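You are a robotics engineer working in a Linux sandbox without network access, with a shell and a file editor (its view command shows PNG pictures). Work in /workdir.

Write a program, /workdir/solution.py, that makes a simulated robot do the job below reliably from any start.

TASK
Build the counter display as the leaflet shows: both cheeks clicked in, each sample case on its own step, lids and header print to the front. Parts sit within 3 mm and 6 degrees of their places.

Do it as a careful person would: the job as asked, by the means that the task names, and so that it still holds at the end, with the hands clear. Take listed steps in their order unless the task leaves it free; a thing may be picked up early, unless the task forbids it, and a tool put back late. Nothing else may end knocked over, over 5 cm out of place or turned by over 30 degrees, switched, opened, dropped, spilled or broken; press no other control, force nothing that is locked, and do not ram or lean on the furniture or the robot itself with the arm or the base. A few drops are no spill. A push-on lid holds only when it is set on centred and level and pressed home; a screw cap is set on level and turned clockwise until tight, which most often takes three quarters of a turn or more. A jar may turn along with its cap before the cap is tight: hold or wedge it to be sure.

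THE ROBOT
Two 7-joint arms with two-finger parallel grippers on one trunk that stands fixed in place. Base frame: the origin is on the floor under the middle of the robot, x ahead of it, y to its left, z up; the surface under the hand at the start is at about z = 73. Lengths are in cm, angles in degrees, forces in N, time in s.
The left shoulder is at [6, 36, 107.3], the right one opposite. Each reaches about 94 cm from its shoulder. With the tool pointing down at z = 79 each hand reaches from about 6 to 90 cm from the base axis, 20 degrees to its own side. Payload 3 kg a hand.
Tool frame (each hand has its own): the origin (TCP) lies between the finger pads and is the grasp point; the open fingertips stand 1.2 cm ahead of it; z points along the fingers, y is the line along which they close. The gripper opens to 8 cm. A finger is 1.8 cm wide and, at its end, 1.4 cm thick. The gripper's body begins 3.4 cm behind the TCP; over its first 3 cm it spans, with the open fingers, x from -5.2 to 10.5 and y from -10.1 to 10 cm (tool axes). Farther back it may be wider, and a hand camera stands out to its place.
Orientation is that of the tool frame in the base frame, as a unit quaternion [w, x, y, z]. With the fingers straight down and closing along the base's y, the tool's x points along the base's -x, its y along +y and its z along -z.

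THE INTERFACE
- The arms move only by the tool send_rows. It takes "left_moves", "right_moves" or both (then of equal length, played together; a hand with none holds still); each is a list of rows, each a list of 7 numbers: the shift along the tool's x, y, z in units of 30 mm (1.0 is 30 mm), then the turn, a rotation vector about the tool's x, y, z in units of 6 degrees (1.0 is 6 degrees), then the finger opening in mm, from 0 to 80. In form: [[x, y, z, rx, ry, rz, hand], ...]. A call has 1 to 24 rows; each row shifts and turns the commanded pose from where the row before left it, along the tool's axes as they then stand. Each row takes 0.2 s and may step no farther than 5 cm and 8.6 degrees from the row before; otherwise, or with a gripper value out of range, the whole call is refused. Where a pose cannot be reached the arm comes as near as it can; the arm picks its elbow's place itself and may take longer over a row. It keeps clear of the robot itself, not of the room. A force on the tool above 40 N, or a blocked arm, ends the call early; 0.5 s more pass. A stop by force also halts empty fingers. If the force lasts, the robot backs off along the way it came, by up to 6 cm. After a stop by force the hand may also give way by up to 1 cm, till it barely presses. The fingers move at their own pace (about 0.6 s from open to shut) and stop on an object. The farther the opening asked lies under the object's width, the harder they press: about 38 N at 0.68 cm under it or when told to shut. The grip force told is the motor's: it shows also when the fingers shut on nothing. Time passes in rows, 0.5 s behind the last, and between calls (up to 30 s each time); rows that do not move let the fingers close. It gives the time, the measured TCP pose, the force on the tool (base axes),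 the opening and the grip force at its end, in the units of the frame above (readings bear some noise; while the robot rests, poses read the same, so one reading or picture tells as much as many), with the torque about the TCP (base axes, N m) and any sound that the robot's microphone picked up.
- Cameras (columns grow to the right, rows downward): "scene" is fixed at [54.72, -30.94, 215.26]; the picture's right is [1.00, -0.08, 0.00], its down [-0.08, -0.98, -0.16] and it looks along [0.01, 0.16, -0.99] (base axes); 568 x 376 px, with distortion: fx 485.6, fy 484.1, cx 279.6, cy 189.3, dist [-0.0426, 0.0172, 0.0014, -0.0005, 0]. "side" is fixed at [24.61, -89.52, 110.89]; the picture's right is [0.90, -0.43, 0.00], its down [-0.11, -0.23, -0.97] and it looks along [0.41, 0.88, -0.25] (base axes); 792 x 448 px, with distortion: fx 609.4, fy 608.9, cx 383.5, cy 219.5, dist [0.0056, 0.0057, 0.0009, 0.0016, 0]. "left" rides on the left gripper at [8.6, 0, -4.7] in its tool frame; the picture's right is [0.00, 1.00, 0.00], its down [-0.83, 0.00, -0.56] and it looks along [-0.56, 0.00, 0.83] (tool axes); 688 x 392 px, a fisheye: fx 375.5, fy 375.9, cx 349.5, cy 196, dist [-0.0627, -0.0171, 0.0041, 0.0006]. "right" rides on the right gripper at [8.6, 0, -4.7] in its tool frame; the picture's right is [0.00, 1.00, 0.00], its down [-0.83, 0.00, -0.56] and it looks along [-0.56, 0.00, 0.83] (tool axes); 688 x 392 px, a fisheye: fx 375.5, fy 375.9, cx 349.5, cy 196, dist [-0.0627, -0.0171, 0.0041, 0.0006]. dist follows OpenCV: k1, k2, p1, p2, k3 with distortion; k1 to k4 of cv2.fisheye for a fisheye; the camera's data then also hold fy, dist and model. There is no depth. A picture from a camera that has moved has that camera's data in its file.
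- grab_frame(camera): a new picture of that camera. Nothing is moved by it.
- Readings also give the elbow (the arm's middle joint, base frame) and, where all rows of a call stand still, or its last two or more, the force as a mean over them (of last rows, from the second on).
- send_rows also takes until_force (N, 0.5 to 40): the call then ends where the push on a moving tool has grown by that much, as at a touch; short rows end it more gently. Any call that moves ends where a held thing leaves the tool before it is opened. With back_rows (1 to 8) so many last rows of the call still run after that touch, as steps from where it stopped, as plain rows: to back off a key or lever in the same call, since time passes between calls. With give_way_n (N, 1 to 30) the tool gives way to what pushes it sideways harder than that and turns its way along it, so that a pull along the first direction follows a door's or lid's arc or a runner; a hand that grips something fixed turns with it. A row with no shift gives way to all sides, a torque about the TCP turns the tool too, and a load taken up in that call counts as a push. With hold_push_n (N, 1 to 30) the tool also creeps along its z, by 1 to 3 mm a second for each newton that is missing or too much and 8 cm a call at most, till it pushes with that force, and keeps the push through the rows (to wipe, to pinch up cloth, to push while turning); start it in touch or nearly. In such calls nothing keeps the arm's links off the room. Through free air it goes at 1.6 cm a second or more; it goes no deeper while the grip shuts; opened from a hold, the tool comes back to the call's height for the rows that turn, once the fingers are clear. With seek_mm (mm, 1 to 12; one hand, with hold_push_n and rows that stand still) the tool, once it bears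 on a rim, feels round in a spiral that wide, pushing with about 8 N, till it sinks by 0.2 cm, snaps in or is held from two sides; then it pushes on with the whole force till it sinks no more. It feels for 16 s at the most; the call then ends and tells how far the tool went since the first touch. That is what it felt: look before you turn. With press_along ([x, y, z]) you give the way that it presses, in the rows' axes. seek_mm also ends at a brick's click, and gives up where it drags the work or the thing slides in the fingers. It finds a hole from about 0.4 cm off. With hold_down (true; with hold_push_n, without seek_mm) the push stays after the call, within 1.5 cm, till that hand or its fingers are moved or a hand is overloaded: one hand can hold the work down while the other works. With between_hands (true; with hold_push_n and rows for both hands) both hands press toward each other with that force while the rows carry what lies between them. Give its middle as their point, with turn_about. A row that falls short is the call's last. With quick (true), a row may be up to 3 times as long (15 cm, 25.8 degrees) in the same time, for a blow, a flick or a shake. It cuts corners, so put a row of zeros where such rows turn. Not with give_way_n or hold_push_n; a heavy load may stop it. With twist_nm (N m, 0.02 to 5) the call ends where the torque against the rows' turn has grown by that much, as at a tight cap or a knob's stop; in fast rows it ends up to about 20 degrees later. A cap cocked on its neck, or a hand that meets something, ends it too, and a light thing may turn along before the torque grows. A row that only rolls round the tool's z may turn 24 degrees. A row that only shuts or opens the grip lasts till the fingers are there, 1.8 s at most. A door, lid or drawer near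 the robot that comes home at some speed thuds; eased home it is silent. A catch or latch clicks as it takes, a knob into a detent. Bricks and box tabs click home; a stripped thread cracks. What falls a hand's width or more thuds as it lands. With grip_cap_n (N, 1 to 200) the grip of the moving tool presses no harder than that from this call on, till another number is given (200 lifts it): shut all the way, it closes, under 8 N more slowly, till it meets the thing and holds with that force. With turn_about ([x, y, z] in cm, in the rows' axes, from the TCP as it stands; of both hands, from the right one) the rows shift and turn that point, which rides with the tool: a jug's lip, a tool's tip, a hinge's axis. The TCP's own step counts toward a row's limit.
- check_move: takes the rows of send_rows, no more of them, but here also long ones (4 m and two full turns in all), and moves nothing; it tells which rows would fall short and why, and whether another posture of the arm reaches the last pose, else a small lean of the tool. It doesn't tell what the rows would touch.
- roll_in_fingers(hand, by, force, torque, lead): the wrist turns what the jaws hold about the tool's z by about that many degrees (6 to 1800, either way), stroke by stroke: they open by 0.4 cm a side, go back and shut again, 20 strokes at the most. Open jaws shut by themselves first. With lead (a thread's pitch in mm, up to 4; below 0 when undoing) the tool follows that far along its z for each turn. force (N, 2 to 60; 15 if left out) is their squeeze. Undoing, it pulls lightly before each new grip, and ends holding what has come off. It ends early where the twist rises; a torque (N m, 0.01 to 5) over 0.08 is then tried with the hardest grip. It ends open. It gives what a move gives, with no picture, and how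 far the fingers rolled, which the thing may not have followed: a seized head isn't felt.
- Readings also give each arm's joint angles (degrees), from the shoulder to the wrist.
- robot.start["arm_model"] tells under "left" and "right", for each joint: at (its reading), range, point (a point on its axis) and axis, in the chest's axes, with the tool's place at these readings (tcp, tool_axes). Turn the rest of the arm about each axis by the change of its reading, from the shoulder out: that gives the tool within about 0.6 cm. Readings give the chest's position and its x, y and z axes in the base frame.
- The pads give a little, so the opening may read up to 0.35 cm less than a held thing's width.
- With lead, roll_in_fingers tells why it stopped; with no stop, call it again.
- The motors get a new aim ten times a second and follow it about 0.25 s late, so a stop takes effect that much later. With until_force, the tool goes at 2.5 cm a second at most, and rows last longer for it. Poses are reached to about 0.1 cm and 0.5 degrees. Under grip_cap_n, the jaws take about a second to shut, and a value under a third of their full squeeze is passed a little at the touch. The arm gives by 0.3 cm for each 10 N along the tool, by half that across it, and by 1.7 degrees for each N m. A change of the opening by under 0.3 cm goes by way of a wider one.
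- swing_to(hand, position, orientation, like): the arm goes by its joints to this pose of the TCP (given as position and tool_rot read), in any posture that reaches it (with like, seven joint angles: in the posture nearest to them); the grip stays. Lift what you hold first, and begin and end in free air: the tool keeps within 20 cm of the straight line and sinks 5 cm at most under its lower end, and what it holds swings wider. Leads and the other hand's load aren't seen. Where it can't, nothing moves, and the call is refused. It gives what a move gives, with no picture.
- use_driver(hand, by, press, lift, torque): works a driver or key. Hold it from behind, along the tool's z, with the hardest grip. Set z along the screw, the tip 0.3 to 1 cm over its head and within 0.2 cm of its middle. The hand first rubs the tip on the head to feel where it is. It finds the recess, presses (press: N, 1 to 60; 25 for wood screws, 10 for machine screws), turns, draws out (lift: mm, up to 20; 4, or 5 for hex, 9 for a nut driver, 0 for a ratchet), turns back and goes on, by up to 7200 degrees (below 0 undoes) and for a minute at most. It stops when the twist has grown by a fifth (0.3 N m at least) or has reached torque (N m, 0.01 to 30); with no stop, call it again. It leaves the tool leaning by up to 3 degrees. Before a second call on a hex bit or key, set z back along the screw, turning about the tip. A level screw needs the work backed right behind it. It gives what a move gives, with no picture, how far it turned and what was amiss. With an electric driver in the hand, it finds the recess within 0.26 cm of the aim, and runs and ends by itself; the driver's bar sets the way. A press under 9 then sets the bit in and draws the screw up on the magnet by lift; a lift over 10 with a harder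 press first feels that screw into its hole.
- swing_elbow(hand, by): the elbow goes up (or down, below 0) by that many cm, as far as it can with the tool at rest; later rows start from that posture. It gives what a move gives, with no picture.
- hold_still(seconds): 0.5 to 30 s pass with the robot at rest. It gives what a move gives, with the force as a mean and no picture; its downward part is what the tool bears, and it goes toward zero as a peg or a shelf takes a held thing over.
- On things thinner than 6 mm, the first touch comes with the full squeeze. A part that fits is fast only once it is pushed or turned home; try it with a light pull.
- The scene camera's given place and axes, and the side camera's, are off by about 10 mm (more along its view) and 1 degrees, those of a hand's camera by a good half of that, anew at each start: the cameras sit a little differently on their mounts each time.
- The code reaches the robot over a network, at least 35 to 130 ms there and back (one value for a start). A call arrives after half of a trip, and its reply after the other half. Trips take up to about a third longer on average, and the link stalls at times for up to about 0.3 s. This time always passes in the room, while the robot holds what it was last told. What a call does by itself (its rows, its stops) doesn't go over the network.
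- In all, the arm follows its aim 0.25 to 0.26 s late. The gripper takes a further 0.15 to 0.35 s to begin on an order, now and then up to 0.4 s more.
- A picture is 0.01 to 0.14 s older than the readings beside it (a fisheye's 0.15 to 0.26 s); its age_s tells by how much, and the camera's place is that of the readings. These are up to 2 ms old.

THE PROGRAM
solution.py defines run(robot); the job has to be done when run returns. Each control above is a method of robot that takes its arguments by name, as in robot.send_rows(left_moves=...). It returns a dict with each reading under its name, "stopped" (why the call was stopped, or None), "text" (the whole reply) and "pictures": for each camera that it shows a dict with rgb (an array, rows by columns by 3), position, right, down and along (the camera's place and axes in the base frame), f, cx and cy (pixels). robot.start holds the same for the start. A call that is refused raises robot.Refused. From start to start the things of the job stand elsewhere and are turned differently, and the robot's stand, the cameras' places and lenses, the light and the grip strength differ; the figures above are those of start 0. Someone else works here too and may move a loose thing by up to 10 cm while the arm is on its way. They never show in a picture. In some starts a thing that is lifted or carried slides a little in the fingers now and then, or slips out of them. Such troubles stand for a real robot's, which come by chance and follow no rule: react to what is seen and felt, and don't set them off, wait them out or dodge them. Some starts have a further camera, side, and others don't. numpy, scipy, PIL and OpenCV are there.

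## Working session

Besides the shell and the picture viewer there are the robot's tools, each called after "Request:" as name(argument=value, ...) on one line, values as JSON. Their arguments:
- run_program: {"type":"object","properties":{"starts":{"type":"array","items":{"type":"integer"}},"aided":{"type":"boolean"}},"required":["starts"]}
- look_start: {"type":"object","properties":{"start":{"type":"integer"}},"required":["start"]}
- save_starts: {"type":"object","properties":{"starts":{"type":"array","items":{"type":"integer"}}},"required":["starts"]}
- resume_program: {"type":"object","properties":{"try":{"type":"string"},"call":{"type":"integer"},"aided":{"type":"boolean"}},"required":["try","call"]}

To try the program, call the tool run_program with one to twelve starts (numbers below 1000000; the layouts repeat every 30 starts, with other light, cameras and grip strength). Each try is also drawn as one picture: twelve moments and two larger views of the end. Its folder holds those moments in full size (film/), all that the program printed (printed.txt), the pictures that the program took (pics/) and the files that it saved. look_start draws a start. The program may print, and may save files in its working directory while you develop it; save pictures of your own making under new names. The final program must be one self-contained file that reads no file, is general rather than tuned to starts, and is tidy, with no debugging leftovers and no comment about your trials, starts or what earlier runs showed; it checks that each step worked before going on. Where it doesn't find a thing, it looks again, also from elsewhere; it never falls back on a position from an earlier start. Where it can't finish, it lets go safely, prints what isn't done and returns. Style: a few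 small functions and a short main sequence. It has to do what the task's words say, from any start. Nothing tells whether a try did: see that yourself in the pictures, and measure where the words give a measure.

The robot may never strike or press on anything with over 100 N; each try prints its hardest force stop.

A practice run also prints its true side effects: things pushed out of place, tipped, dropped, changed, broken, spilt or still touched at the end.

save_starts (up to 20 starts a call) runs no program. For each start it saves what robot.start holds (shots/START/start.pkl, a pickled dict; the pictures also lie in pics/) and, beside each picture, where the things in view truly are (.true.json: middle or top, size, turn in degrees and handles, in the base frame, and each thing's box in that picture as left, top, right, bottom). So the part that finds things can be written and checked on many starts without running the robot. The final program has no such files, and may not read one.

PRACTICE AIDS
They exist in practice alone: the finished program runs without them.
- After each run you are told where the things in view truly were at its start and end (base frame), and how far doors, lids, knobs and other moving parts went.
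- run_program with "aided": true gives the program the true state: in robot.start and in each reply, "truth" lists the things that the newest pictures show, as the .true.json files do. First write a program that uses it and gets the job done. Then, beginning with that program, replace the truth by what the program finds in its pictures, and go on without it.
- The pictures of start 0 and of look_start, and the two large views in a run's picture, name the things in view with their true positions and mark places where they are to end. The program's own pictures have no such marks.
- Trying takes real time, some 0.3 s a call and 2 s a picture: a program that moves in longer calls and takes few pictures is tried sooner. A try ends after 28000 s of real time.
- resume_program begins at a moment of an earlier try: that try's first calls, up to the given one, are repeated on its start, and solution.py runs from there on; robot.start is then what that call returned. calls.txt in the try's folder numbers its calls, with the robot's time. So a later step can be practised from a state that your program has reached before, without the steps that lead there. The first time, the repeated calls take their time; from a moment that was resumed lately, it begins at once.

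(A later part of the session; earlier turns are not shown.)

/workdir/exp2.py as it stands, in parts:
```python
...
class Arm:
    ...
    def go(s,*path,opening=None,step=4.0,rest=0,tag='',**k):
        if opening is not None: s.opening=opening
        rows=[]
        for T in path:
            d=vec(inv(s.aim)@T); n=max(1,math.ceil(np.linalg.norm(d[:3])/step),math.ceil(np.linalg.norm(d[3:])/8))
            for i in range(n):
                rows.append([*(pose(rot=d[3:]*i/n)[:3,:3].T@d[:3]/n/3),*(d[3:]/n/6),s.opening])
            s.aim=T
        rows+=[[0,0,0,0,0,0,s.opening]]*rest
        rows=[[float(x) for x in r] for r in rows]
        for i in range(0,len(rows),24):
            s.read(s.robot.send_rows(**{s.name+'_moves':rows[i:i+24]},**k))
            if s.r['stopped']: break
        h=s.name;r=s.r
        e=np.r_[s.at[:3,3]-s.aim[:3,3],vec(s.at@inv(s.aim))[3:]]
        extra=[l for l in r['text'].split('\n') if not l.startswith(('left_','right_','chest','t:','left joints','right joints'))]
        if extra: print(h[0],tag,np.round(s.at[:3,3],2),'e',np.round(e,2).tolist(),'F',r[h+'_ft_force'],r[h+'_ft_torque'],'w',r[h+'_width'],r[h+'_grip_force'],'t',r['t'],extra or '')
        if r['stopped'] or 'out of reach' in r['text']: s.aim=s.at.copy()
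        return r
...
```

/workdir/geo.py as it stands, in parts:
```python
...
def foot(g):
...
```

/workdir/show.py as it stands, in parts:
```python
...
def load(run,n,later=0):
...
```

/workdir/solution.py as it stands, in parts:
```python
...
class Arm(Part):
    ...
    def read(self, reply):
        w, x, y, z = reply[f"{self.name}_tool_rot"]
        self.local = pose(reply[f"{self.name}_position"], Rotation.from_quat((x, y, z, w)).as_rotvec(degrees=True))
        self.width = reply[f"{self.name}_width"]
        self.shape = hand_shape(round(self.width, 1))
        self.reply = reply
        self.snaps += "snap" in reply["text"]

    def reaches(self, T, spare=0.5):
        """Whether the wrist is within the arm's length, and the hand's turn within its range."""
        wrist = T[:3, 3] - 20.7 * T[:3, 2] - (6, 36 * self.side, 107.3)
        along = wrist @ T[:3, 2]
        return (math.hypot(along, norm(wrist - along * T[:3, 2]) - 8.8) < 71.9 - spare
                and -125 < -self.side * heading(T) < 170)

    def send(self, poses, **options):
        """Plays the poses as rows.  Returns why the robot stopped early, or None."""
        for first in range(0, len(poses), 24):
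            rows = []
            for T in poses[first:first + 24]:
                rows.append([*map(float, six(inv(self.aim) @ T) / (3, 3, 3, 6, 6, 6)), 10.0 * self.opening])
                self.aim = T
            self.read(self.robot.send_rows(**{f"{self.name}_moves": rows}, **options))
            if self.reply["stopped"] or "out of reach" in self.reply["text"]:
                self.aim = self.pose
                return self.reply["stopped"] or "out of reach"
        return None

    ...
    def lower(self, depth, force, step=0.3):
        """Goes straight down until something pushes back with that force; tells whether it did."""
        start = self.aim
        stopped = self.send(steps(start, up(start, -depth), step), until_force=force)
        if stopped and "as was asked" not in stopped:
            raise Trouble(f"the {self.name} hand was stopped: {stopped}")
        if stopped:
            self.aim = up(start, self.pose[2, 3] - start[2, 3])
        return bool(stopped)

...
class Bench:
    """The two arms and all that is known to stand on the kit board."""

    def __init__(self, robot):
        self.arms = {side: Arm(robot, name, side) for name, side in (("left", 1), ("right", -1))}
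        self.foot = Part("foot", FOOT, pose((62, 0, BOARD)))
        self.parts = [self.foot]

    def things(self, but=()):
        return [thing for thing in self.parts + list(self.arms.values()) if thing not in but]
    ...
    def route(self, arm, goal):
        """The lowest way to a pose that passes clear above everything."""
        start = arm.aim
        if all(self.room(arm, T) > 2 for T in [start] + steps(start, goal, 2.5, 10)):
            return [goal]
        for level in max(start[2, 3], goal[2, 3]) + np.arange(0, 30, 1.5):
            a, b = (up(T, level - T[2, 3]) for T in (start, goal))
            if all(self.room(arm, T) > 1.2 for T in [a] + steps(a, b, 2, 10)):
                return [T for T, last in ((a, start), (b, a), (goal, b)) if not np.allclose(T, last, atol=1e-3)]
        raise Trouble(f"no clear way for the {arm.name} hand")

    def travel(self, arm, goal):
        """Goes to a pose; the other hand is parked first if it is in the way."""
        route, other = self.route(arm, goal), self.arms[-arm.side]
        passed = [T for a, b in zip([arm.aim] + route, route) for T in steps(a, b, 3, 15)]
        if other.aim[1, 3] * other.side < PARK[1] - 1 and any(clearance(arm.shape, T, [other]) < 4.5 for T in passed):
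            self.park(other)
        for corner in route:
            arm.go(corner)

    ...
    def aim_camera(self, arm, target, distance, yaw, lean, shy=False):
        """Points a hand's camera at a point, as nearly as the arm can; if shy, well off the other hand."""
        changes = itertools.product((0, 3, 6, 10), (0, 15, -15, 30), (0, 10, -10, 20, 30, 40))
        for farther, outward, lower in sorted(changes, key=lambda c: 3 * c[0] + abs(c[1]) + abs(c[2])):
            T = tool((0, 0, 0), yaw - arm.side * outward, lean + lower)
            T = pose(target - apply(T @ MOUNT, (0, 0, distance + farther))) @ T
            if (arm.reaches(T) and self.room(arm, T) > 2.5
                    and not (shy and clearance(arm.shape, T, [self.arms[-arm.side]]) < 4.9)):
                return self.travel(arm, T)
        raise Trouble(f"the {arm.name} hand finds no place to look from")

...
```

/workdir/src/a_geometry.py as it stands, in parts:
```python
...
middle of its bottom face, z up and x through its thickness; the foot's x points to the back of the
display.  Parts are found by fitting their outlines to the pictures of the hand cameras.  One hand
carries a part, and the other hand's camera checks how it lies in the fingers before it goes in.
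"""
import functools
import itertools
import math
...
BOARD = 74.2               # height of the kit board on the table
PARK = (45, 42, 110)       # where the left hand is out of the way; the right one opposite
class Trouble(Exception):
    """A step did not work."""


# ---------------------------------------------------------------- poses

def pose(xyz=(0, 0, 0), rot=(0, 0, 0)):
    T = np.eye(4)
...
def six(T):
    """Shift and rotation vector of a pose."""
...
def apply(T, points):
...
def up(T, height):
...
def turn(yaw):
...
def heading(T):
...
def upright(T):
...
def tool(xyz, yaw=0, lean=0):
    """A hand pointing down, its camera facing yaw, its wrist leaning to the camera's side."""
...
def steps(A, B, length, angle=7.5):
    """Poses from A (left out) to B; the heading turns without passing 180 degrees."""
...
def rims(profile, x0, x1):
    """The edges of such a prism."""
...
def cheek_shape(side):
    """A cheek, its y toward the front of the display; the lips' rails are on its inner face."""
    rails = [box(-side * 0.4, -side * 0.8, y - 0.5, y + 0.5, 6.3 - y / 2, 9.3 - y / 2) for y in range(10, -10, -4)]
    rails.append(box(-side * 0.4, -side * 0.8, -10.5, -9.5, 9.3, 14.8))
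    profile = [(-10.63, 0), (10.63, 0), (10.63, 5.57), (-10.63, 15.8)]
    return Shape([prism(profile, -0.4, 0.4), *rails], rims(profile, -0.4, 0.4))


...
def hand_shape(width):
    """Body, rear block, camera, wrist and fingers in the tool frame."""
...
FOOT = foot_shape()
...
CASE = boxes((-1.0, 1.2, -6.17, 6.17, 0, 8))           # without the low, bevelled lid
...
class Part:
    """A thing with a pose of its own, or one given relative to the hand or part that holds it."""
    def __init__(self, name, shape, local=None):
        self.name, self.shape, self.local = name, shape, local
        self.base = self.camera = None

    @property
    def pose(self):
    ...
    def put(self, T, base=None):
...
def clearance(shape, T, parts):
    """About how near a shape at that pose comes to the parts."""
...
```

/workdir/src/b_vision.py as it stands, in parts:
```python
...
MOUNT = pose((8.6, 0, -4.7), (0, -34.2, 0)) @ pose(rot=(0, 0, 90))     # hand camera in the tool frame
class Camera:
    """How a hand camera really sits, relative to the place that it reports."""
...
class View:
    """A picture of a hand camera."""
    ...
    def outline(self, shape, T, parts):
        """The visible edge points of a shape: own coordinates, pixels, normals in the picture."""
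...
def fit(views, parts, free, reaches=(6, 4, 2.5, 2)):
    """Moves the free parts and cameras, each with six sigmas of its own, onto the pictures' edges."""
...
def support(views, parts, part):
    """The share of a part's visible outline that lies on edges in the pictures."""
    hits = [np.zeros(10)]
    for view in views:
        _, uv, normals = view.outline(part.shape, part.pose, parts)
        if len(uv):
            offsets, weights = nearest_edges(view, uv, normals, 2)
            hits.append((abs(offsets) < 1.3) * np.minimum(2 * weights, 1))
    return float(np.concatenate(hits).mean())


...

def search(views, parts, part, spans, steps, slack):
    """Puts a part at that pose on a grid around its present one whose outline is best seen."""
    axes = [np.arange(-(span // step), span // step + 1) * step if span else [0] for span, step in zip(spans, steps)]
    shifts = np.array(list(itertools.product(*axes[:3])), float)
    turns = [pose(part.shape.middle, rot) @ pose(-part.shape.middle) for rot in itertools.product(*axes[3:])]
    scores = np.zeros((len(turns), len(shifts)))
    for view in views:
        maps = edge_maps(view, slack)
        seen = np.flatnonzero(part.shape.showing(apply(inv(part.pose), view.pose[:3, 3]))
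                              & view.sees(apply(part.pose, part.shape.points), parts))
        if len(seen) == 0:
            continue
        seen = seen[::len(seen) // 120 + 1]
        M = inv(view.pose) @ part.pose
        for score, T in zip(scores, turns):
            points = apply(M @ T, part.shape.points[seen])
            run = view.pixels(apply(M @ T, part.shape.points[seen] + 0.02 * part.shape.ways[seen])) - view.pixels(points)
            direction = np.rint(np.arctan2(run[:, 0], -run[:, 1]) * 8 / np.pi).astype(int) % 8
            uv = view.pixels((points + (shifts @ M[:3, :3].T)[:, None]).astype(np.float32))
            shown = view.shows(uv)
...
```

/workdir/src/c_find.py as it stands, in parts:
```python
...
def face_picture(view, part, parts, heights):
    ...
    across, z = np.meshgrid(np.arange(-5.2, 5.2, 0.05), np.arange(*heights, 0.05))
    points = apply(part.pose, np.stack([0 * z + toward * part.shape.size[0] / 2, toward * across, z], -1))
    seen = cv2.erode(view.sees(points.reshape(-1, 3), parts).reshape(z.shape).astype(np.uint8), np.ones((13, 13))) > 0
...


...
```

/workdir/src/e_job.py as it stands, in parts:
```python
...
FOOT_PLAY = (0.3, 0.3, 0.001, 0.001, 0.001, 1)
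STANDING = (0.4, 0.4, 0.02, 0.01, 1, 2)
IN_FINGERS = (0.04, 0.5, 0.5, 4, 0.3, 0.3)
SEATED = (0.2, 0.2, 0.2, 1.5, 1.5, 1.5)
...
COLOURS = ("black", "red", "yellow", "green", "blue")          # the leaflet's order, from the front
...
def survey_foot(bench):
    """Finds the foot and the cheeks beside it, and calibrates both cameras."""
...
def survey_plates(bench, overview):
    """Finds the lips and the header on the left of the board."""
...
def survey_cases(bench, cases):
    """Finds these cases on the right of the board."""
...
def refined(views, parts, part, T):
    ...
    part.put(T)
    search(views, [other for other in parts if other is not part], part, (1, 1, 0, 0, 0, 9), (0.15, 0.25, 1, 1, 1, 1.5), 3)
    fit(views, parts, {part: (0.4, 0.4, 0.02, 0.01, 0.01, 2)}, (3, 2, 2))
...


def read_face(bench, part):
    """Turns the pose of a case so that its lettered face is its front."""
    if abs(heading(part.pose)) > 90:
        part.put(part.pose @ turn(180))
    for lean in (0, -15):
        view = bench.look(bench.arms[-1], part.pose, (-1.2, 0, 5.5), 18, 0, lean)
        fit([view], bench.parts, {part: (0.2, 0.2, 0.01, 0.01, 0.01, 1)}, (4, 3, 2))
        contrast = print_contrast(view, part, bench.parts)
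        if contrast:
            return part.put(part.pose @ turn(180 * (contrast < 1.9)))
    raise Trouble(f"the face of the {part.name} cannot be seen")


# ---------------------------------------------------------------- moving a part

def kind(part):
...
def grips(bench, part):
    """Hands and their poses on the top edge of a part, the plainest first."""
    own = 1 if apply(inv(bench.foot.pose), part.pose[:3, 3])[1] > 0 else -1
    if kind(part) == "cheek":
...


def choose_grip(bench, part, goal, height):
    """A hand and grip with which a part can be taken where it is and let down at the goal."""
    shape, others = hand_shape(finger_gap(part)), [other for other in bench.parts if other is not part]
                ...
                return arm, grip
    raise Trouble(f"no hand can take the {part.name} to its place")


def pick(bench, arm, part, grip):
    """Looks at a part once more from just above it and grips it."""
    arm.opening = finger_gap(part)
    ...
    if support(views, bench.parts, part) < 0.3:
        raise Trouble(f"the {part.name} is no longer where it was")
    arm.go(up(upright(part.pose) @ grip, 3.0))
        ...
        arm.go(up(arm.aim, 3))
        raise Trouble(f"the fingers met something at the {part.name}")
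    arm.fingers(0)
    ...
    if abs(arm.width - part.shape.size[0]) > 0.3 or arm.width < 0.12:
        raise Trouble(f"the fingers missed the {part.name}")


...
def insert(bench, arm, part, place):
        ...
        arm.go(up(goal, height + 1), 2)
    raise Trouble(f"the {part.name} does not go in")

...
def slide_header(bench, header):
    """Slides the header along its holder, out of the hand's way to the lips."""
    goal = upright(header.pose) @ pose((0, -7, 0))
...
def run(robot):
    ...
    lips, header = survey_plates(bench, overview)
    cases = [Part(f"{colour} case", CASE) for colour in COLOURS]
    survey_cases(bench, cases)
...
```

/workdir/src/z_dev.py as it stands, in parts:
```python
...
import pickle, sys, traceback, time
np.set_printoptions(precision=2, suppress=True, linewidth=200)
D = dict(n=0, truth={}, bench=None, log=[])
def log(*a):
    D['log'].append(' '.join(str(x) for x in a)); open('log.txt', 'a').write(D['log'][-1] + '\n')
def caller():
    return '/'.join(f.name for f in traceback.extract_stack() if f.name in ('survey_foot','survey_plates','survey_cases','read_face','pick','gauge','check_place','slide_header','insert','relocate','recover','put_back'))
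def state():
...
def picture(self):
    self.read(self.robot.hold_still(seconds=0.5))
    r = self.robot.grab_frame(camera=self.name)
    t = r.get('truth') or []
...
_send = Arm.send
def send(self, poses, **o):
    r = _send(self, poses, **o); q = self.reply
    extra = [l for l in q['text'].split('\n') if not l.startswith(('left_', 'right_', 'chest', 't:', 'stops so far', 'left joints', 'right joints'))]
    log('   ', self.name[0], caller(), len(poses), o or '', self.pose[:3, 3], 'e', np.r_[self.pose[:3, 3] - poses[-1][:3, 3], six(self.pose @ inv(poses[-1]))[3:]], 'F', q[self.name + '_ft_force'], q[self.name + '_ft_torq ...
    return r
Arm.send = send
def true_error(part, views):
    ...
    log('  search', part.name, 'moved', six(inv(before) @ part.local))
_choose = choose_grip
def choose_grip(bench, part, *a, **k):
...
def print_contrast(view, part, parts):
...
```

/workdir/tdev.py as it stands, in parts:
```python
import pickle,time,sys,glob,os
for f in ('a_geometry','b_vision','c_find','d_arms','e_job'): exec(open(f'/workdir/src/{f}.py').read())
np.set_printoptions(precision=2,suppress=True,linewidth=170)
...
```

```bash
cd /workdir && python - <<'E'
import pickle,glob
seen=set()
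for f in glob.glob('runs/00[3-5]*/printed.txt')+glob.glob('runs/00[3-5]*/log.txt'):
    for l in open(f):
        if 'commanded' in l and l[-120:] not in seen:
            seen.add(l[-120:]); 
            if len(seen)<4: print(f,l[-420:])
E
python lv.py 008_start28 30 37 | cut -c1-175; python lv.py 008_start28 58 60 | cut -c1-175
```

```text
runs/005_start4/printed.txt l touch [57.51  7.57 84.11] e [0.01, -0.03, 0.71, 0.03, -0.06, -0.23] F [-0.4, -0.1, -0.6] [-0.06, 0.05, -0.02] w 0.77 41.3 t 20.9 ["stopped in row 8 (left hand): the force on the tool changed by as much as was asked; the commanded pose now lies on the row's line, as far along as the tool got"]

runs/005_start4/printed.txt l  [57.62  7.85 99.42] e [0.12, 0.25, -3.98, 0.36, 0.18, 0.74] F [0.1, 0.7, -0.6] [-0.03, 0.02, -0.01] w 2.38 0.1 t 40.4 ['stops so far: 1, the hardest at 40 N', 'stopped in row 5 (left hand): the force on the tool passed its limit at 40 N (the readings are from after the stop) (hand on the other arm); the commanded pose is now the measured one']

runs/005_start4/printed.txt r  [57.76 -7.39 98.06] e [0.26, -0.79, -5.34, -1.21, 0.64, -1.32] F [1.8, 0.3, -0.6] [-0.03, 0.18, 0.01] w 2.38 0.0 t 81.4 ['stops so far: 2, the hardest at 40 N', 'stopped in row 5 (left hand): the force on the tool passed its limit at 40 N (the readings are from after the stop); the commanded pose is now the measured one']

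30 fit pick lip [30] moved [-.13 -.05 0 0 .01 -.17] err [-.05 .11 0 -.16 0] sup [.7]
30 l pick 1 [76.53 35.64 8.08] e [-.13 .03 -.12 0 .16 -.01] F [.5 .5 -.3] [.04 .0 .0] w 2.16 t 191.1
30 l pick 6 {4} [76.56 35.68 77.17] e [-.1 .07 -.03 0 .16 -.01] F [-.3 -.3 -.2] [.0 .0 .01] w 2.16 t 192.8
30 l pick 4 [76.61 35.69 77.19] e [-.05 .08 -.01 0 0 -.01] F [2.9 -.3 .5] [-.02 -.02 .01] w .24 t 194.6
30 r insert 6 [72.43 -1.53 109.99] e [.02 -.17 -.01 -.18 .01 -.04] F [.7 .3 -.1] [.03 .02 -.01] w 2.99 t 196.5
30 r insert 13 [44.58 -42 109.98] e [-.42 0 -.02 -.11 -.23 -.23] F [.2 .1 .7] [.0 -.02 .01] w 2.99 t 199.7
30 l insert 4 [76.57 35.82 9.01] e [-.09 .21 -.09 0 0 -.17] F [.1 -.1 -.5] [-.02 .0 .02] w .24 t 201.1
30 l insert 8 [62.65 8.27 9.06] e [-.02 .19 -.04 .16 .32 -.18] F [.8 .3 -.4] [-.04 .06 -.01] w .24 t 203.3
30 l insert 2 [62.68 8.14 85.56] e [.01 .06 -.04 -.24 .08 .31] F [-.8 .3 -.3] [.0 .01 .0] w .24 t 204.3
30 r gauge 10 [49.2 -5.98 97.71] e [-.07 -.2 -.16 -.2 -.03 -.38] F [.0 .3 .6] [.05 .0 .0] w 8.03 t 206.8
32 fit gauge foot [31 32] moved [-.07 -.03 0 0 0 -.05] err [-.09 .01 0 .29 0] sup [.94 .94]
32 search lip moved [0 -.2 .2 0 0 0]
32 fit gauge foot [31 32] moved [0 0 0 0 0 0] err [-.09 .01 0 .29 0] sup [.94 .94]
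32 fit gauge lip [31 32] moved [-.02 -.02 -.11 -.24 -.04 .12] err [-.05 -.06 .11 -.23 0] sup [.85 .75]
32 l insert 1 [62.59 8.3 85.44] e [-.03 .03 -.08 0 .04 0] F [.5 .3 .3] [-.02 .0 -.01] w .24 t 211.5
32 l insert 1 [62.59 8.32 85.13] e [-.05 .07 -.04 -.08 .16 .15] F [-.8 -.2 -.3] [.02 .01 -.03] w .24 t 212.3
32 l insert 1 [62.59 8.31 84.84] e [-.07 .09 -.02 -.06 .16 .26] F [.4 1.1 .1] [.01 .01 -.02] w .24 t 213.1
32 l insert 1 [62.67 8.28 84.52] e [-.01 .09 -.02 -.06 .19 .37] F [-.5 -.7 -.1] [.02 -.02 -.03] w .24 t 213.9
32 l insert 21 {4} [62.62 8.24 78.99] e [-.06 .05 .55 -.22 .19 .21] F [-.8 -.1 -.6] [-.06 -.02 -.06] w .28 t 218.7 ['touch']
32 l 4 [62.62 8.24 78.99] e [-.06 .05 0 -.22 .19 .21] F [-.5 -1.0 .3] [-.03 .01 -.02] w 2.23 t 22.5
32 l 2 [62.63 8.3 82.93] e [-.05 .11 -.06 -.14 .27 .21] F [-.4 .0 -.3] [.03 .01 -.02] w 2.23 t 221.4
32 r check_place 2 [51.08 -4.39 9.75] e [-.11 -.24 -.18 -.07 -.13 -.16] F [-1.7 .1 -.2] [-.02 -.03 .03] w 8.03 t 222.4
34 fit check_place foot [33 34] moved [.02 -.03 0 0 0 -.13] err [-.08 -.02 0 .16 0] sup [.95 .92]
34 fit check_place lip [33 34] moved [.01 -.01 .1 .01 -.15 .05] err [.03 -.05 .1 .2 0] sup [.73 .75]
34 GRIP lip left [0 2.5 3] lean 0 cpu .0
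34 l pick 2 [62.6 8.37 87.5] e [-.08 .18 .01 -.22 .19 .21] F [.0 .1 .2] [-.02 .02 -.02] w 2.23 t 226.2
34 l pick 8 [72.08 35.58 87.51] e [-.1 .12 .02 0 .16 .07] F [.8 .0 .4] [.05 -.05 .0] w 2.23 t 228.4
34 l pick 2 [72.06 35.52 8.65] e [-.12 .06 -.05 .24 .08 .15] F [-.1 .0 -.1] [-.04 .01 .02] w 2.23 t 229.4
35 fit pick lip [35] moved [-.11 .02 0 0 .02 -.12] err [.07 -.03 0 -.11 0] sup [.42]
35 l pick 1 [71.98 35.49 8.16] e [-.1 .02 -.04 .08 .08 .27] F [.2 .6 .0] [.0 .0 -.01] w 2.23 t 231.4
35 l pick 6 {4} [72.04 35.49 77.12] e [-.04 .02 -.08 .08 .08 .27] F [-.1 -.3 .1] [.02 -.04 .01] w 2.23 t 233.2
35 l pick 4 [72.03 35.49 77.12] e [-.05 .02 -.08 .08 .08 .27] F [.2 .2 -.6] [.0 .01 -.04] w .25 t 234.9
35 l insert 3 [71.91 35.61 88.97] e [-.17 .14 -.13 .16 .16 .27] F [1.2 .1 -.5] [.01 .02 .02] w .25 t 236.2
35 l insert 7 [66.5 8.18 89.09] e [-.12 .12 -.01 .08 -.08 .01] F [-.3 .7 -.3] [-.08 -.07 -.04] w .25 t 238.2
35 l insert 1 [66.59 8.14 87.63] e [-.03 .08 .03 0 -.16 .01] F [-.9 -.8 -.6] [.01 -.01 .01] w .25 t 239.0
35 r gauge 3 [53.07 -6.06 99.71] e [-.06 -.34 -.22 -.1 .01 -.17] F [.9 .1 .5] [-.02 .04 .01] w 8.03 t 24.2
37 fit gauge foot [36 37] moved [-.03 .01 0 0 0 .09] err [-.1 -.01 0 .25 0] sup [.84 .93]
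37 search lip moved [0 .13 .2 1 0 0]
37 fit gauge foot [36 37] moved [0 0 0 0 0 0] err [-.1 -.01 0 .25 0] sup [.84 .94]
37 fit gauge lip [36 37] moved [-.04 -.13 -.05 -.93 -.02 .16] err [-.05 -.06 .08 .32 0] sup [.8 .72]
37 l insert 1 [66.57 8.1 87.42] e [-.06 .04 -.03 .07 -.18 .07] F [-.5 .3 -.5] [.02 -.01 -.01] w .25 t 244.9
37 l insert 1 [66.58 8.11 87.11] e [-.09 .07 .04 -.28 .1 .12] F [-.2 .0 -.4] [.03 .0 .01] w .25 t 245.8
37 l insert 1 [66.65 8.03 86.72] e [-.05 .03 0 -.1 -.15 .17] F [-.4 -.4 .2] [.03 -.02 -.01] w .25 t 246.7
37 l insert 1 [66.6 8.1 86.48] e [-.09 .07 .04 -.05 -.27 .23] F [-.1 -.5 -.3] [.0 -.01 .02] w .25 t 247.5
37 l insert 21 {4} [66.57 8.07 8.92] e [-.12 .04 .58 -.05 -.27 .23] F [.4 -.5 -.2] [.03 -.01 -.01] w .25 t 252.3 ['touch']
37 l 4 [66.58 8.07 8.92] e [-.11 .04 0 -.05 -.27 .23] F [-.2 -.2 1.0] [-.02 -.01 -.01] w 2.23 t 254.0
37 l 2 [66.69 8.17 84.87] e [0 .14 -.05 -.05 -.27 .23] F [.5 .4 -1.5] [-.03 .02 -.01] w 2.23 t 255.0
37 r check_place 2 [55.07 -4.44 92.65] e [-.06 -.34 -.27 -.16 -.13 -.3] F [.3 .1 -.7] [.0 .01 .04] w 8.03 t 256.2
58 fit pick black case [58] moved [-.05 .17 0 0 -.02 .4] err [.09 .18 0 .13 0] sup [.84]
58 r pick 1 [7.5 -22.6 84.34] e [-.09 -.28 -.41 -.4 -.25 -.18] F [-.2 .7 -.4] [.02 .01 -.02] w 3.48 t 38.9
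58 r pick 6 {4} [7.41 -22.7 81.34] e [-.18 -.38 -.41 -.4 -.09 -.18] F [.5 -.1 .2] [-.04 .01 .03] w 3.48 t 382.7
58 r pick 4 [7.42 -22.71 81.35] e [-.17 -.39 -.4 -.4 -.09 -.18] F [.5 -.3 .0] [-.01 -.01 .02] w 2.46 t 384.5
58 l insert 14 [45.01 42 109.92] e [.01 0 -.08 .11 .11 .23] F [-.5 1.2 .3] [-.01 .0 .01] w 2.26 t 388.7
58 r insert 3 [7.43 -22.65 92.55] e [-.16 -.33 -.5 -.32 -.01 -.18] F [.9 .4 -1.2] [-.01 .01 .0] w 2.46 t 389.9
58 r insert 8 [64.57 5.27 92.63] e [.02 -.25 -.42 -.32 -.16 .16] F [.4 -.4 -.4] [.01 .04 .0] w 2.46 t 392.1
58 r insert 1 [64.49 5.26 91.13] e [-.06 -.26 -.42 -.24 -.24 .24] F [-.2 .5 -.6] [.01 .02 .03] w 2.46 t 393.0
58 l gauge 10 [5.82 16.51 99.95] e [-.1 .06 .02 -.03 .41 .59] F [-.5 -.4 -.1] [.02 .0 -.01] w 8.01 t 396.4
60 fit gauge foot [59 60] moved [.11 .09 0 0 0 -.04] err [-.05 .09 0 .45 0] sup [.82 .89]
60 search black case moved [0 .47 .4 1 0 0]
60 fit gauge foot [59 60] moved [0 0 0 0 0 .02] err [-.05 .09 0 .47 0] sup [.83 .89]
60 fit gauge black case [59 60] moved [.02 -.02 .09 -.08 .11 .03] err [.03 .12 .06 -.24 1] sup [.58 .56]
60 r insert 1 [64.56 4.97 9.56] e [-.07 -.32 -.5 .02 .03 -.28] F [-.4 .4 -.6] [.0 -.01 .02] w 2.46 t 401.6
60 r insert 1 [64.58 5.24 9.57] e [-.09 -.28 -.44 .04 .05 .02] F [.4 -.2 .2] [.02 .0 .0] w 2.46 t 402.3
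60 r insert 1 [64.65 5.3 9.35] e [-.06 -.25 -.42 .14 -.01 .16] F [-.1 .4 -.7] [-.02 .06 -.01] w 2.46 t 403.1
60 r insert 1 [64.59 5.14 89.94] e [-.1 -.4 -.54 -.19 -.14 -.17] F [.1 .2 -.3] [.0 -.01 -.02] w 2.46 t 403.9
60 r insert 25 {4} [64.63 5.31 83.21] e [-.06 -.23 .23 .05 -.21 -.01] F [-.2 -.3 1.5] [.08 .03 .01] w 2.46 t 409.5 ['touch']
60 r 4 [64.63 5.31 83.21] e [-.06 -.23 0 .05 -.21 -.01] F [-.5 -.1 -.1] [-.01 -.01 -.02] w 3.48 t 411.1
60 r 2 [64.55 5.2 87.13] e [-.14 -.34 -.08 -.19 .03 -.18] F [.1 .1 -1.2] [-.01 -.02 .01] w 3.48 t 412.1
60 l check_place 2 [5.96 16.89 94.5] e [-.12 .03 .01 -.27 .05 .06] F [.1 .1 -.4] [.0 .02 .01] w 8.01 t 413.2
```

```bash
cd /workdir && mkdir -p old && cp -r src old/src008 && python - <<'E'
s=open('src/a_geometry.py').read()
s=s.replace('''    """A step did not work."""
''','''    """A step did not work."""


class OutOfReach(Trouble):
    """An arm fell short of a pose."""
''')
s=s.replace("rims(profile, -0.4, 0.4))","rims(profile, -0.4, 0.4), creased=True)")
s=s.replace("import functools\n","import collections\nimport functools\n")
s=s.replace('''        self.base = self.camera = None
''','''        self.kind, self.base, self.camera = name.split()[-1], None, None
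''')
open('src/a_geometry.py','w').write(s)

s=open('src/b_vision.py').read()
s=s.replace('''    """The share of a part's visible outline that lies on edges in the pictures."""
    hits = [np.zeros(10)]
    for view in views:
        _, uv, normals = view.outline(part.shape, part.pose, parts)
''','''    """The share of the visible outline of a part, and of what it bears, that lies on edges in the pictures."""
    hits = [np.zeros(10)]
    for view, piece in itertools.product(views, [part] + [other for other in parts if other.base is part]):
        _, uv, normals = view.outline(piece.shape, piece.pose, parts)
''')
s=s.replace('''    scores = np.zeros((len(turns), len(shifts)))
''','''    scores, parts = np.zeros((len(turns), len(shifts))), [other for other in parts if other is not part]
''')
s+='''

def track(views, parts, part, sigmas, spans, steps, slack=1):
    """Fits a part where it is believed to be, unless a search finds clearly better.  Returns the support."""
    believed = part.local
    fit(views, parts, {part: sigmas}, (4, 3, 2))
    near, near_support = part.local, support(views, parts, part)
    part.local = believed
    search(views, parts, part, spans, steps, slack)
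    fit(views, parts, {part: sigmas}, (3, 2, 2))
    if support(views, parts, part) < near_support + 0.1:
        part.local = near
    return support(views, parts, part)
'''
open('src/b_vision.py','w').write(s)

s=open('src/c_find.py').read()
s=s.replace("toward * part.shape.size[0] / 2","toward * abs(part.shape.points[:, 0]).max()")
open('src/c_find.py','w').write(s)
E
cat > src/d_arms.py <<'E'


# ---------------------------------------------------------------- arms

class Arm(Part):
    """A hand: its measured pose, the pose that it is told to hold, its camera and its load."""

    def __init__(self, robot, name, side):
        super().__init__(name, None)
        self.robot, self.side, self.camera = robot, side, Camera()
        self.load, self.snaps = None, 0
        self.read(robot.start)
        self.aim, self.opening = self.pose, 8.0

    def read(self, reply):
        w, x, y, z = reply[f"{self.name}_tool_rot"]
        self.local = pose(reply[f"{self.name}_position"], Rotation.from_quat((x, y, z, w)).as_rotvec(degrees=True))
        self.width = reply[f"{self.name}_width"]
        self.shape = hand_shape(round(self.width, 1))
        self.reply = reply
        self.snaps += "snap" in reply["text"]

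    def reaches(self, T, spare=0.5):
        """Whether the wrist is within the arm's length, and the hand's turn within its range."""
        wrist = T[:3, 3] - 20.7 * T[:3, 2] - (6, 36 * self.side, 107.3)
        along = wrist @ T[:3, 2]
        return (norm(wrist) > 28 and math.hypot(along, norm(wrist - along * T[:3, 2]) - 8.8) < 71.9 - spare
                and -125 < -self.side * heading(T) < 170)

    def send(self, poses, **options):
        """Plays the poses as rows.  Returns why the robot stopped early, or None."""
        for first in range(0, len(poses), 24):
            rows = []
            for T in poses[first:first + 24]:
                rows.append([*map(float, six(inv(self.aim) @ T) / (3, 3, 3, 6, 6, 6)), 10.0 * self.opening])
                self.aim = T
            self.read(self.robot.send_rows(**{f"{self.name}_moves": rows}, **options))
            stopped = self.reply["stopped"] or ("out of reach" if "out of reach" in self.reply["text"] else None)
            # Rows are relative, so an aim drawn toward the reading makes the next move take out the miss.
            miss = six(inv(self.aim) @ self.pose) * (1 if stopped else 0.6)
            self.aim = self.aim @ pose(miss[:3], miss[3:])
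            self.check_load()
            if stopped:
                return stopped
        return None

    def check_load(self):
        if self.load and self.width < 0.4 * self.load.shape.size[0]:
            part, self.load = self.load, None
            part.put(part.pose)
            raise Trouble(f"the {part.name} slipped out of the {self.name} hand")

    def go(self, goal, step=4.0):
        stopped = self.send(steps(self.aim, goal, step))
        if stopped == "out of reach" and norm(goal[:3, 3] - self.pose[:3, 3]) > 0.3:
            stopped = self.send(steps(self.aim, goal, step))
        if stopped == "out of reach" and norm(goal[:3, 3] - self.pose[:3, 3]) > 3:
            raise OutOfReach(f"the {self.name} hand does not reach far enough")
        if stopped and stopped != "out of reach":
            raise Trouble(f"the {self.name} hand was stopped: {stopped}")

    def settle(self, goal):
        """Comes down onto a pose in short moves, each of which takes out some of the last one's miss."""
        for height in (0.6, 0.3, 0):
            self.go(up(goal, height), 2.0)

    def feel(self, goal, force, step=0.3, angle=7.5):
        """Goes toward a pose until something pushes back with that force; tells whether it did."""
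        stopped = self.send(steps(self.aim, goal, step, angle), until_force=force)
        if stopped and "as was asked" not in stopped:
            raise Trouble(f"the {self.name} hand was stopped: {stopped}")
        return bool(stopped)

    def lower(self, depth, force, step=0.3):
        return self.feel(up(self.aim, -depth), force, step)

    def fingers(self, opening):
        self.opening = opening
        self.send([self.aim] * 4)

    def picture(self):
        self.read(self.robot.hold_still(seconds=0.5))
        self.check_load()
        return View(self.robot.grab_frame(camera=self.name)["pictures"][self.name], self.camera, self.width)


class Bench:
    """The two arms and all that is known to stand on the kit board."""

    def __init__(self, robot):
        self.arms = {side: Arm(robot, name, side) for name, side in (("left", 1), ("right", -1))}
        self.foot = Part("foot", FOOT, pose((62, 0, BOARD)))
        self.parts = [self.foot]

    def things(self):
        return self.parts + list(self.arms.values())

    def room(self, arm, T, sag=0.0):
        """How near a hand at that pose comes to the parts and the board, with its load hanging that much low."""
        others, bodies = [part for part in self.parts if part is not arm.load], [(arm.shape, T)]
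        if arm.load:
            bodies.append((arm.load.shape, up(T @ arm.load.local, -sag)))
        return min(min(clearance(shape, at, others), apply(at, shape.points)[:, 2].min() - BOARD - 1)
                   for shape, at in bodies)

    def route(self, arm, goal):
        """The corners of the lowest way to a pose that passes clear above everything."""
        start = arm.aim
        for sag, rise in itertools.product((2.2, 1, 0), np.arange(0, 36, 1.5)):
            level = min(start[2, 3], goal[2, 3]) + rise
            a, b = (up(T, max(0, level - T[2, 3])) for T in (start, goal))
            if (all(arm.reaches(T, 0) or np.allclose(T, end) for T, end in ((a, start), (b, goal)))
                    and all(self.room(arm, T, sag) > 1.2 for T in [a] + steps(a, b, 2, 10))):
                return [T for T, last in ((a, start), (b, a), (goal, b)) if not np.allclose(T, last, atol=1e-3)]
        raise OutOfReach(f"no clear way for the {arm.name} hand")

    def travel(self, arm, goal):
        """Goes to a pose; the other hand is parked first if it is in the way."""
        route, other = self.route(arm, goal), self.arms[-arm.side]
        passed = [T for a, b in zip([arm.aim] + route, route) for T in steps(a, b, 3, 15)]
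        if other.aim[1, 3] * other.side < PARK[1] - 1 and any(clearance(arm.shape, T, [other]) < 4.5 for T in passed):
            self.park(other)
        for corner in route:
            arm.go(corner)

    def park(self, arm):
        for corner in self.route(arm, tool(np.multiply(PARK, (1, arm.side, 1)))):
            arm.go(corner)

    def camera_poses(self, arm, target, distance, yaw, lean, shy):
        """Free poses at which a hand's camera points at a point, the nearest to the wish first."""
        changes = itertools.product((0, 3, 6, 10), (0, 15, -15, 30), (0, 10, -10, 20, -20, 30, 40))
        for farther, outward, lower in sorted(changes, key=lambda c: 3 * c[0] + abs(c[1]) + abs(c[2])):
            T = tool((0, 0, 0), yaw - arm.side * outward, lean + lower)
            T = pose(target - apply(T @ MOUNT, (0, 0, distance + farther))) @ T
            if (arm.reaches(T) and self.room(arm, T) > 2.5
                    and not (shy and clearance(arm.shape, T, [self.arms[-arm.side]]) < 4.9)):
                yield T

    def look(self, arm, frame, target, distance, yaw, lean, shy=False):
        """A picture of a point; the point and the yaw are given in a frame.  A shy hand keeps off the other."""
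        arm.opening = 8.0
        for T in itertools.islice(self.camera_poses(arm, apply(frame, target), distance, heading(frame) + yaw, lean, shy), 5):
            with contextlib.suppress(OutOfReach):
                self.travel(arm, T)
                return arm.picture()
        raise OutOfReach(f"the {arm.name} hand finds no place to look from")
E
sed -i 's/^import collections$/import collections\nimport contextlib/' src/a_geometry.py
python - <<'E'
s=open('/workdir/src/e_job.py').read()
head=s[:s.index('def read_face(')]
head=head.replace("search(views, [other for other in parts if other is not part], part,","search(views, parts, part,")
open('/workdir/src/e_survey.py','w').write(head+'''def read_face(bench, part):
    """Turns the pose of a case or the header so that its lettered face is its front."""
    arm = bench.arms[1 if apply(inv(bench.foot.pose), part.pose[:3, 3])[1] > 0 else -1]
    if abs(heading(part.pose)) > 90:
        part.put(part.pose @ turn(180))
    height = part.shape.size[2]
    for lean in (0, -15):
        view = bench.look(arm, part.pose, (-1.2, 0, 0.65 * height), 10 + height, 0, lean)
        if track([view], bench.parts, part, STANDING, (1, 1, 0, 0, 0, 6), (0.1, 0.1, 1, 1, 1, 1.5)) < 0.4:
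            raise Trouble(f"the {part.name} is no longer where it was")
        contrast = print_contrast(view, part, bench.parts)
        if contrast:
            return part.put(part.pose @ turn(180 * (contrast < 1.9)))
    raise Trouble(f"the face of the {part.name} cannot be seen")
''')
import os; os.remove('/workdir/src/e_job.py')
E
cat > src/f_job.py <<'E'


# ---------------------------------------------------------------- moving a part

# gap: of the fingers around it; rim: how deep its place lies; play: to each end wall; rub: force to go in.
Handling = collections.namedtuple("Handling", "gap rim play rub")
HANDLING = {"cheek": Handling(3.0, 1.2, 0.15, 6), "lip": Handling(2.2, 4.5, 0.05, 10),
            "case": Handling(3.5, 5.8, None, 4), "header": Handling(3.0, 6.3, 0.05, 10)}


def grips(bench, part):
    """Hands and their poses on the top edge of a part, the plainest first."""
    own = 1 if apply(inv(bench.foot.pose), part.pose[:3, 3])[1] > 0 else -1
    if part.kind == "cheek":
        return [(bench.arms[own], tool((0, 0.3, 9.2), -90, 15))]
    height = {"lip": 2.9, "case": 7.45, "header": 14.0}[part.kind]
    options = itertools.product((own, -own), (0, 1.25, -1.25, 2.5, -2.5, 3.5, 5.4), range(0, 95, 5))
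    return [(bench.arms[side], tool((0, side * offset, height), -90 * side, lean))
            for side, offset, lean in sorted(options, key=lambda o: 6 * (o[0] != own) + abs(o[1]) + o[2] / 6)]


def choose_grip(bench, part, goal, rim):
    """A hand and grip with which a part can be taken where it is and let down at the goal."""
    shape, others = hand_shape(HANDLING[part.kind].gap), [other for other in bench.parts if other is not part]
    for least, height in ((0.5, 3.5), (0.2, 3.5), (0.2, 2), (0, 1.5)):
        for arm, grip in grips(bench, part):
            start, end = upright(part.pose) @ grip, goal @ grip
            top = up(end, rim + height)
            if (all(arm.reaches(T) for T in (start, up(start, top[2, 3] - start[2, 3]), top, end))
                    and clearance(shape, grip, [Part(part.name, part.shape, np.eye(4))]) > 0.3
                    and all(clearance(shape, up(T, rise), others) > least for T in (start, end) for rise in (0, 2, 5))):
                return arm, grip
    raise Trouble(f"no hand can take the {part.name} to its place")


def pick(bench, arm, part, grip):
    """Looks at a part once more from just above it and grips it."""
    arm.opening = HANDLING[part.kind].gap
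    bench.travel(arm, up(upright(part.pose) @ grip, 3.5))
    lean = 5 * (part.kind == "header")
    if track([arm.picture()], bench.parts, part, (0.2, 0.1, 0.01, 0.01, 0.2 + lean / 5, 1),
             (0.6, 0, 0, 0, lean, 2), (0.05, 1, 1, 1, 0.5, 1)) < 0.3:
        raise Trouble(f"the {part.name} is no longer where it was")
    goal = upright(part.pose) @ grip
    arm.go(up(goal, 3.0))
    if arm.feel(goal, 4, 0.5):
        raise Trouble(f"the fingers met something at the {part.name}")
    arm.fingers(0)
    if not 0.5 * part.shape.size[0] < arm.width < part.shape.size[0] + 0.5:
        raise Trouble(f"the fingers missed the {part.name}")
    _, y, z, roll, _, _ = six(grip @ inv(arm.pose) @ part.pose)        # the fingers square up the rest
    arm.load, part.home = part, part.pose
    part.put(arm.pose @ inv(grip) @ pose((0, y, z), (roll, 0, 0)), arm)


def let_go(arm, base=None):
    part, arm.load = arm.load, None
    part.put(part.pose, base)
    arm.fingers(HANDLING[part.kind].gap)
    arm.go(up(arm.aim, 4), 2)


def both_views(bench, arm, part):
    """Pictures of a part, slantwise from the front by the free hand and by the working one; finds the foot anew."""
    cheek = part.kind == "cheek"
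    frame = pose(apply(part.pose, (0, 4 * cheek, 3)), (0, 0, heading(bench.foot.pose)))
    views = [bench.look(bench.arms[-arm.side], frame, (0, 0, 0), 28, arm.side * (40 + 20 * cheek), 28, shy=True), arm.picture()]
    if track(views, bench.things(), bench.foot, FOOT_PLAY, (2, 2, 0, 0, 0, 6), (0.15, 0.15, 1, 1, 1, 1), 3) < 0.45:
        raise Trouble("the foot is no longer where it was")
    return views


def gauge(bench, arm):
    """Measures how the load lies in the fingers."""
    views = both_views(bench, arm, arm.load)[:1]
    if track(views, bench.things(), arm.load, IN_FINGERS, (0, 2, 3, 12, 0, 0), (1, 0.1, 0.1, 1.5, 1, 1)) < 0.4:
        raise Trouble(f"the {arm.load.name} cannot be made out in the fingers")


def hover(bench, arm, place):
    """Carries the load over its place, a cheek a little beside the steps."""
    part = arm.load
    aside = 1.3 * np.sign(place[1, 3]) * (part.kind == "cheek")
    poses = [bench.foot.pose @ pose((0, aside, HANDLING[part.kind].rim + height)) @ place @ inv(part.local)
             for height in (3.5, 2.5, 1.5)]
    bench.travel(arm, next((T for T in poses if arm.reaches(T)), poses[-1]))


def enter(arm, home):
    """Dips the load's near corner into the opening, feels for the end wall and levels it there."""
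    part, (_, rim, play, _) = arm.load, HANDLING[arm.load.kind]
    near, half = np.sign(apply(inv(part.local), MOUNT[:3, 3])[1]), part.shape.size[1] / 2
    tilt = math.degrees(0.6 / half)

    def hand(outward, height, tilt):
        corner = pose((0, near * (half + outward), rim + height), (-near * tilt, 0, 0))
        return home @ corner @ pose((0, -near * half, 0)) @ inv(part.local)

    arm.settle(hand(-0.45, 0.7, tilt))
    if arm.feel(hand(-0.45, -0.6, tilt), 3):
        return False
    arm.feel(hand(play + 0.4, -0.6, tilt), 2, 0.07)
    outward = near * apply(inv(home) @ part.pose, (0, near * half, 0))[1] - half
    return not arm.feel(hand(outward - 2 * (play - 0.08), -0.6, 0), 5, angle=1)


def insert(bench, arm, place):
    """Lets the load down into its place; a cheek is pressed until it snaps."""
    part, (_, rim, play, rub) = arm.load, HANDLING[arm.load.kind]
    for _ in range(4):
        hover(bench, arm, place)
        gauge(bench, arm)
        home, snaps = bench.foot.pose @ place, arm.snaps
        if play is None:
            arm.settle(up(home, rim + 1) @ inv(part.local))
        if play is None or enter(arm, home):
            arm.lower(part.pose[2, 3] - home[2, 3] + 0.6, rub)
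        for force in (18, 26):
            if part.kind == "cheek" and arm.snaps == snaps and part.pose[2, 3] - home[2, 3] < 0.5:
                arm.lower(1.4, force, 0.15)
        if arm.snaps > snaps if part.kind == "cheek" else part.pose[2, 3] - home[2, 3] < 0.35:
            return
    raise Trouble(f"the {part.name} does not go in")


def check_place(bench, arm, part, place):
    """Looks whether a part that has been let go sits in its place."""
    part.put(bench.foot.pose @ place, bench.foot)
    views = both_views(bench, arm, part)[:1]
    if part.kind == "cheek":
        return
    seen = track(views, bench.things(), part, SEATED, (0, 0.5, 2, 4, 0, 0), (1, 0.1, 0.1, 1, 1, 1))
    miss = six(inv(place) @ part.local)
    if seen < 0.35 or norm(miss[:3]) > 0.28 or norm(miss[3:]) > 4:
        part.put(part.pose)
        raise Trouble(f"the {part.name} does not sit right")
    if part.kind != "case":
        part.local = place


def put_back(bench, arm):
    """Sets the load down where it was taken from."""
    goal = upright(arm.load.home) @ inv(arm.load.local)
    bench.travel(arm, up(goal, 5))
    arm.settle(up(goal, 3))
    arm.lower(4, 4)
    let_go(arm)


def recover(bench, part):
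    """Frees the hands after a failed step and looks for the part again."""
    for arm in bench.arms.values():
        if arm.load:
            put_back(bench, arm)
        elif arm.opening < 8:
            arm.fingers(HANDLING[part.kind].gap)
            arm.go(up(arm.aim, 4), 2)
    relocate(bench, part)


def relocate(bench, part):
    if abs(apply(inv(bench.foot.pose), part.pose[:3, 3])[1]) < 1:
        return
    if part.kind == "case":
        return survey_cases(bench, [other for other in bench.parts if other.kind == "case" and other.base is None])
    raise Trouble(f"the {part.name} was not found")


def install(bench, part, place):
    for _ in range(4):
        try:
            if part.kind == "case" and abs(apply(inv(bench.foot.pose), part.pose[:3, 3])[1]) > 1:
                read_face(bench, part)
            arm, grip = choose_grip(bench, part, bench.foot.pose @ place, HANDLING[part.kind].rim)
            pick(bench, arm, part, grip)
            insert(bench, arm, place)
            let_go(arm, bench.foot)
            return check_place(bench, arm, part, place)
        except Trouble as trouble:
            print(trouble)
            recover(bench, part)
    raise Trouble(f"the {part.name} could not be put in")


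def slide_header(bench, header):
    """Slides the header along its holder, out of the hand's way to the lips."""
    goal = pose(bench.foot.pose[:3, 1] * -7) @ upright(header.pose)
    arm, grip = choose_grip(bench, header, goal, 0)
    pick(bench, arm, header, grip)
    arm.go(up(arm.aim, 0.15))
    arm.go(up(goal, 0.15) @ inv(header.local), 1)
    arm.lower(0.6, 3)
    let_go(arm)


def run(robot):
    bench = Bench(robot)
    cheeks, overview = survey_foot(bench)
    lips, header = survey_plates(bench, overview)
    read_face(bench, header)
    cases = [Part(f"{colour} case", CASE) for colour in COLOURS]
    survey_cases(bench, cases)
    for cheek, side in zip(cheeks, (1, -1)):
        install(bench, cheek, pose((0, side * 7, 0.6), (0, 0, 90)))
    slide_header(bench, header)
    for step in range(5):
        install(bench, lips.pop(), pose((4 * step - 10, 0, 1.8 + 2 * step)))
    for step, case in enumerate(cases):
        install(bench, case, pose((4 * step - 8, 0, 1.8 + 2 * step)))
    install(bench, header, pose((10, 0, 9.8)))
    for arm in bench.arms.values():
        bench.park(arm)
E
sed -i 's/^SEATED = .*/SEATED = (0.1, 0.2, 0.1, 1, 0.5, 1)/; s/^IN_FINGERS = .*/IN_FINGERS = (0.03, 0.25, 0.25, 2, 0.2, 0.2)/' src/e_survey.py
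sed -i "s/'d_arms','e_job'/'d_arms','e_survey','f_job'/; s/^np.set_print/kind=lambda p:p.kind\nnp.set_print/" tdev.py
python - <<'E'
s=open('/workdir/src/z_dev.py').read()
s=s.replace("def log(*a):","kind = lambda p: p.kind\ndef log(*a):")
s=s.replace("'put_back'))","'put_back','enter'))")
s=s.replace("    self.read(self.robot.hold_still(seconds=0.5))\n","    self.read(self.robot.hold_still(seconds=0.5)); self.check_load()\n")
s=s.replace("""    r = _send(self, poses, **o); q = self.reply
""","""    try:
        return _send(self, poses, **o)
    finally:
        logsend(self, poses, o)
def logsend(self, poses, o):
    q = self.reply
""").replace("for e in extra] or '')\n    return r\n","for e in extra] or '')\n")
s=s.replace("_choose = ","""_track = track
def track(views, parts, part, *a):
    before = part.local
    r = _track(views, parts, part, *a)
    log('TRACK', caller(), part.name, 'moved', six(inv(before) @ part.local), 'err', true_error(part, views), 'sup %.2f' % r)
    return r
_print = print
def print(*a):
    _print(*a, '| pic', D['n']); log('PRINT', *a)
_choose = """)
open('/workdir/src/z_dev.py','w').write(s)
E
sh build.sh; cat t7.py
```

```text
1049 solution.py
# planner dry run on all layouts
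from tdev import *
import json
class FakeRobot:
    def __init__(s,st): s.start=st
for s in map(int,sys.argv[1:]) if sys.argv[1:] else range(30):
    st=pickle.load(open(f'shots/{s}/start.pkl','rb'))
    T=[json.load(open(f)) for f in glob.glob(f'shots/{s}/pics/*.true.json')]; T=[x for t in T for x in (t['things'] if isinstance(t,dict) else t)]
    T={t['name']:t for t in T}
    b=Bench(FakeRobot(st)); F=pose((*(T['stepped display foot']['centre'][:2] if 'stepped display foot' in T else np.array(T['right cheek']['centre'][:2])+(1,14.3)),74.2)); b.foot.local=F
    ch=[Part(n+' cheek',cheek_shape(k),F@pose((-1,k*14.5,0),(0,0,90))) for n,k in(('left',1),('right',-1))]
    lips=[Part('lip',LIP,F@pose((-14.5+4.6*i,27.5,0))) for i in range(5)]; hd=Part('header',HEADER,F@pose((9.3,27.5,0)))
    cs=[Part(c+' case',CASE,pose((*T[c+' sample case']['centre'][:2],74.2),(0,0,T[c+' sample case']['yaw']+90))) for c in COLOURS]
    b.parts+=ch+lips+[hd]+cs; out=[]; t0=time.process_time()
    def do(p,place,h=None,base=b.foot):
        try:
            a,g=choose_grip(b,p,F@place,drop_height(p) if h is None else h)
            out.append('%s%g/%d'%(a.name[0],round(g[1,3]*a.side,1),round(math.degrees(math.acos(min(1,-g[2,2]))))))
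        except Trouble: out.append('XXX')
        p.put(F@place,base)
    for c,k in zip(ch,(1,-1)): do(c,pose((0,k*7.1,.6),(0,0,90)))
    out.append('|');do(hd,pose((9.3,20.5,0)),0,None);out.append('|')
    for i in range(5): do(lips.pop(),pose((4*i-10,0,1.8+2*i)))
    out.append('|')
    for i,c in enumerate(cs): do(c,pose((4*i-8,0,1.8+2*i)))
    out.append('|');do(hd,pose((10,0,9.8)))
    print(s,F[:2,3],' '.join(out),'%.0fs'%(time.process_time()-t0))
```

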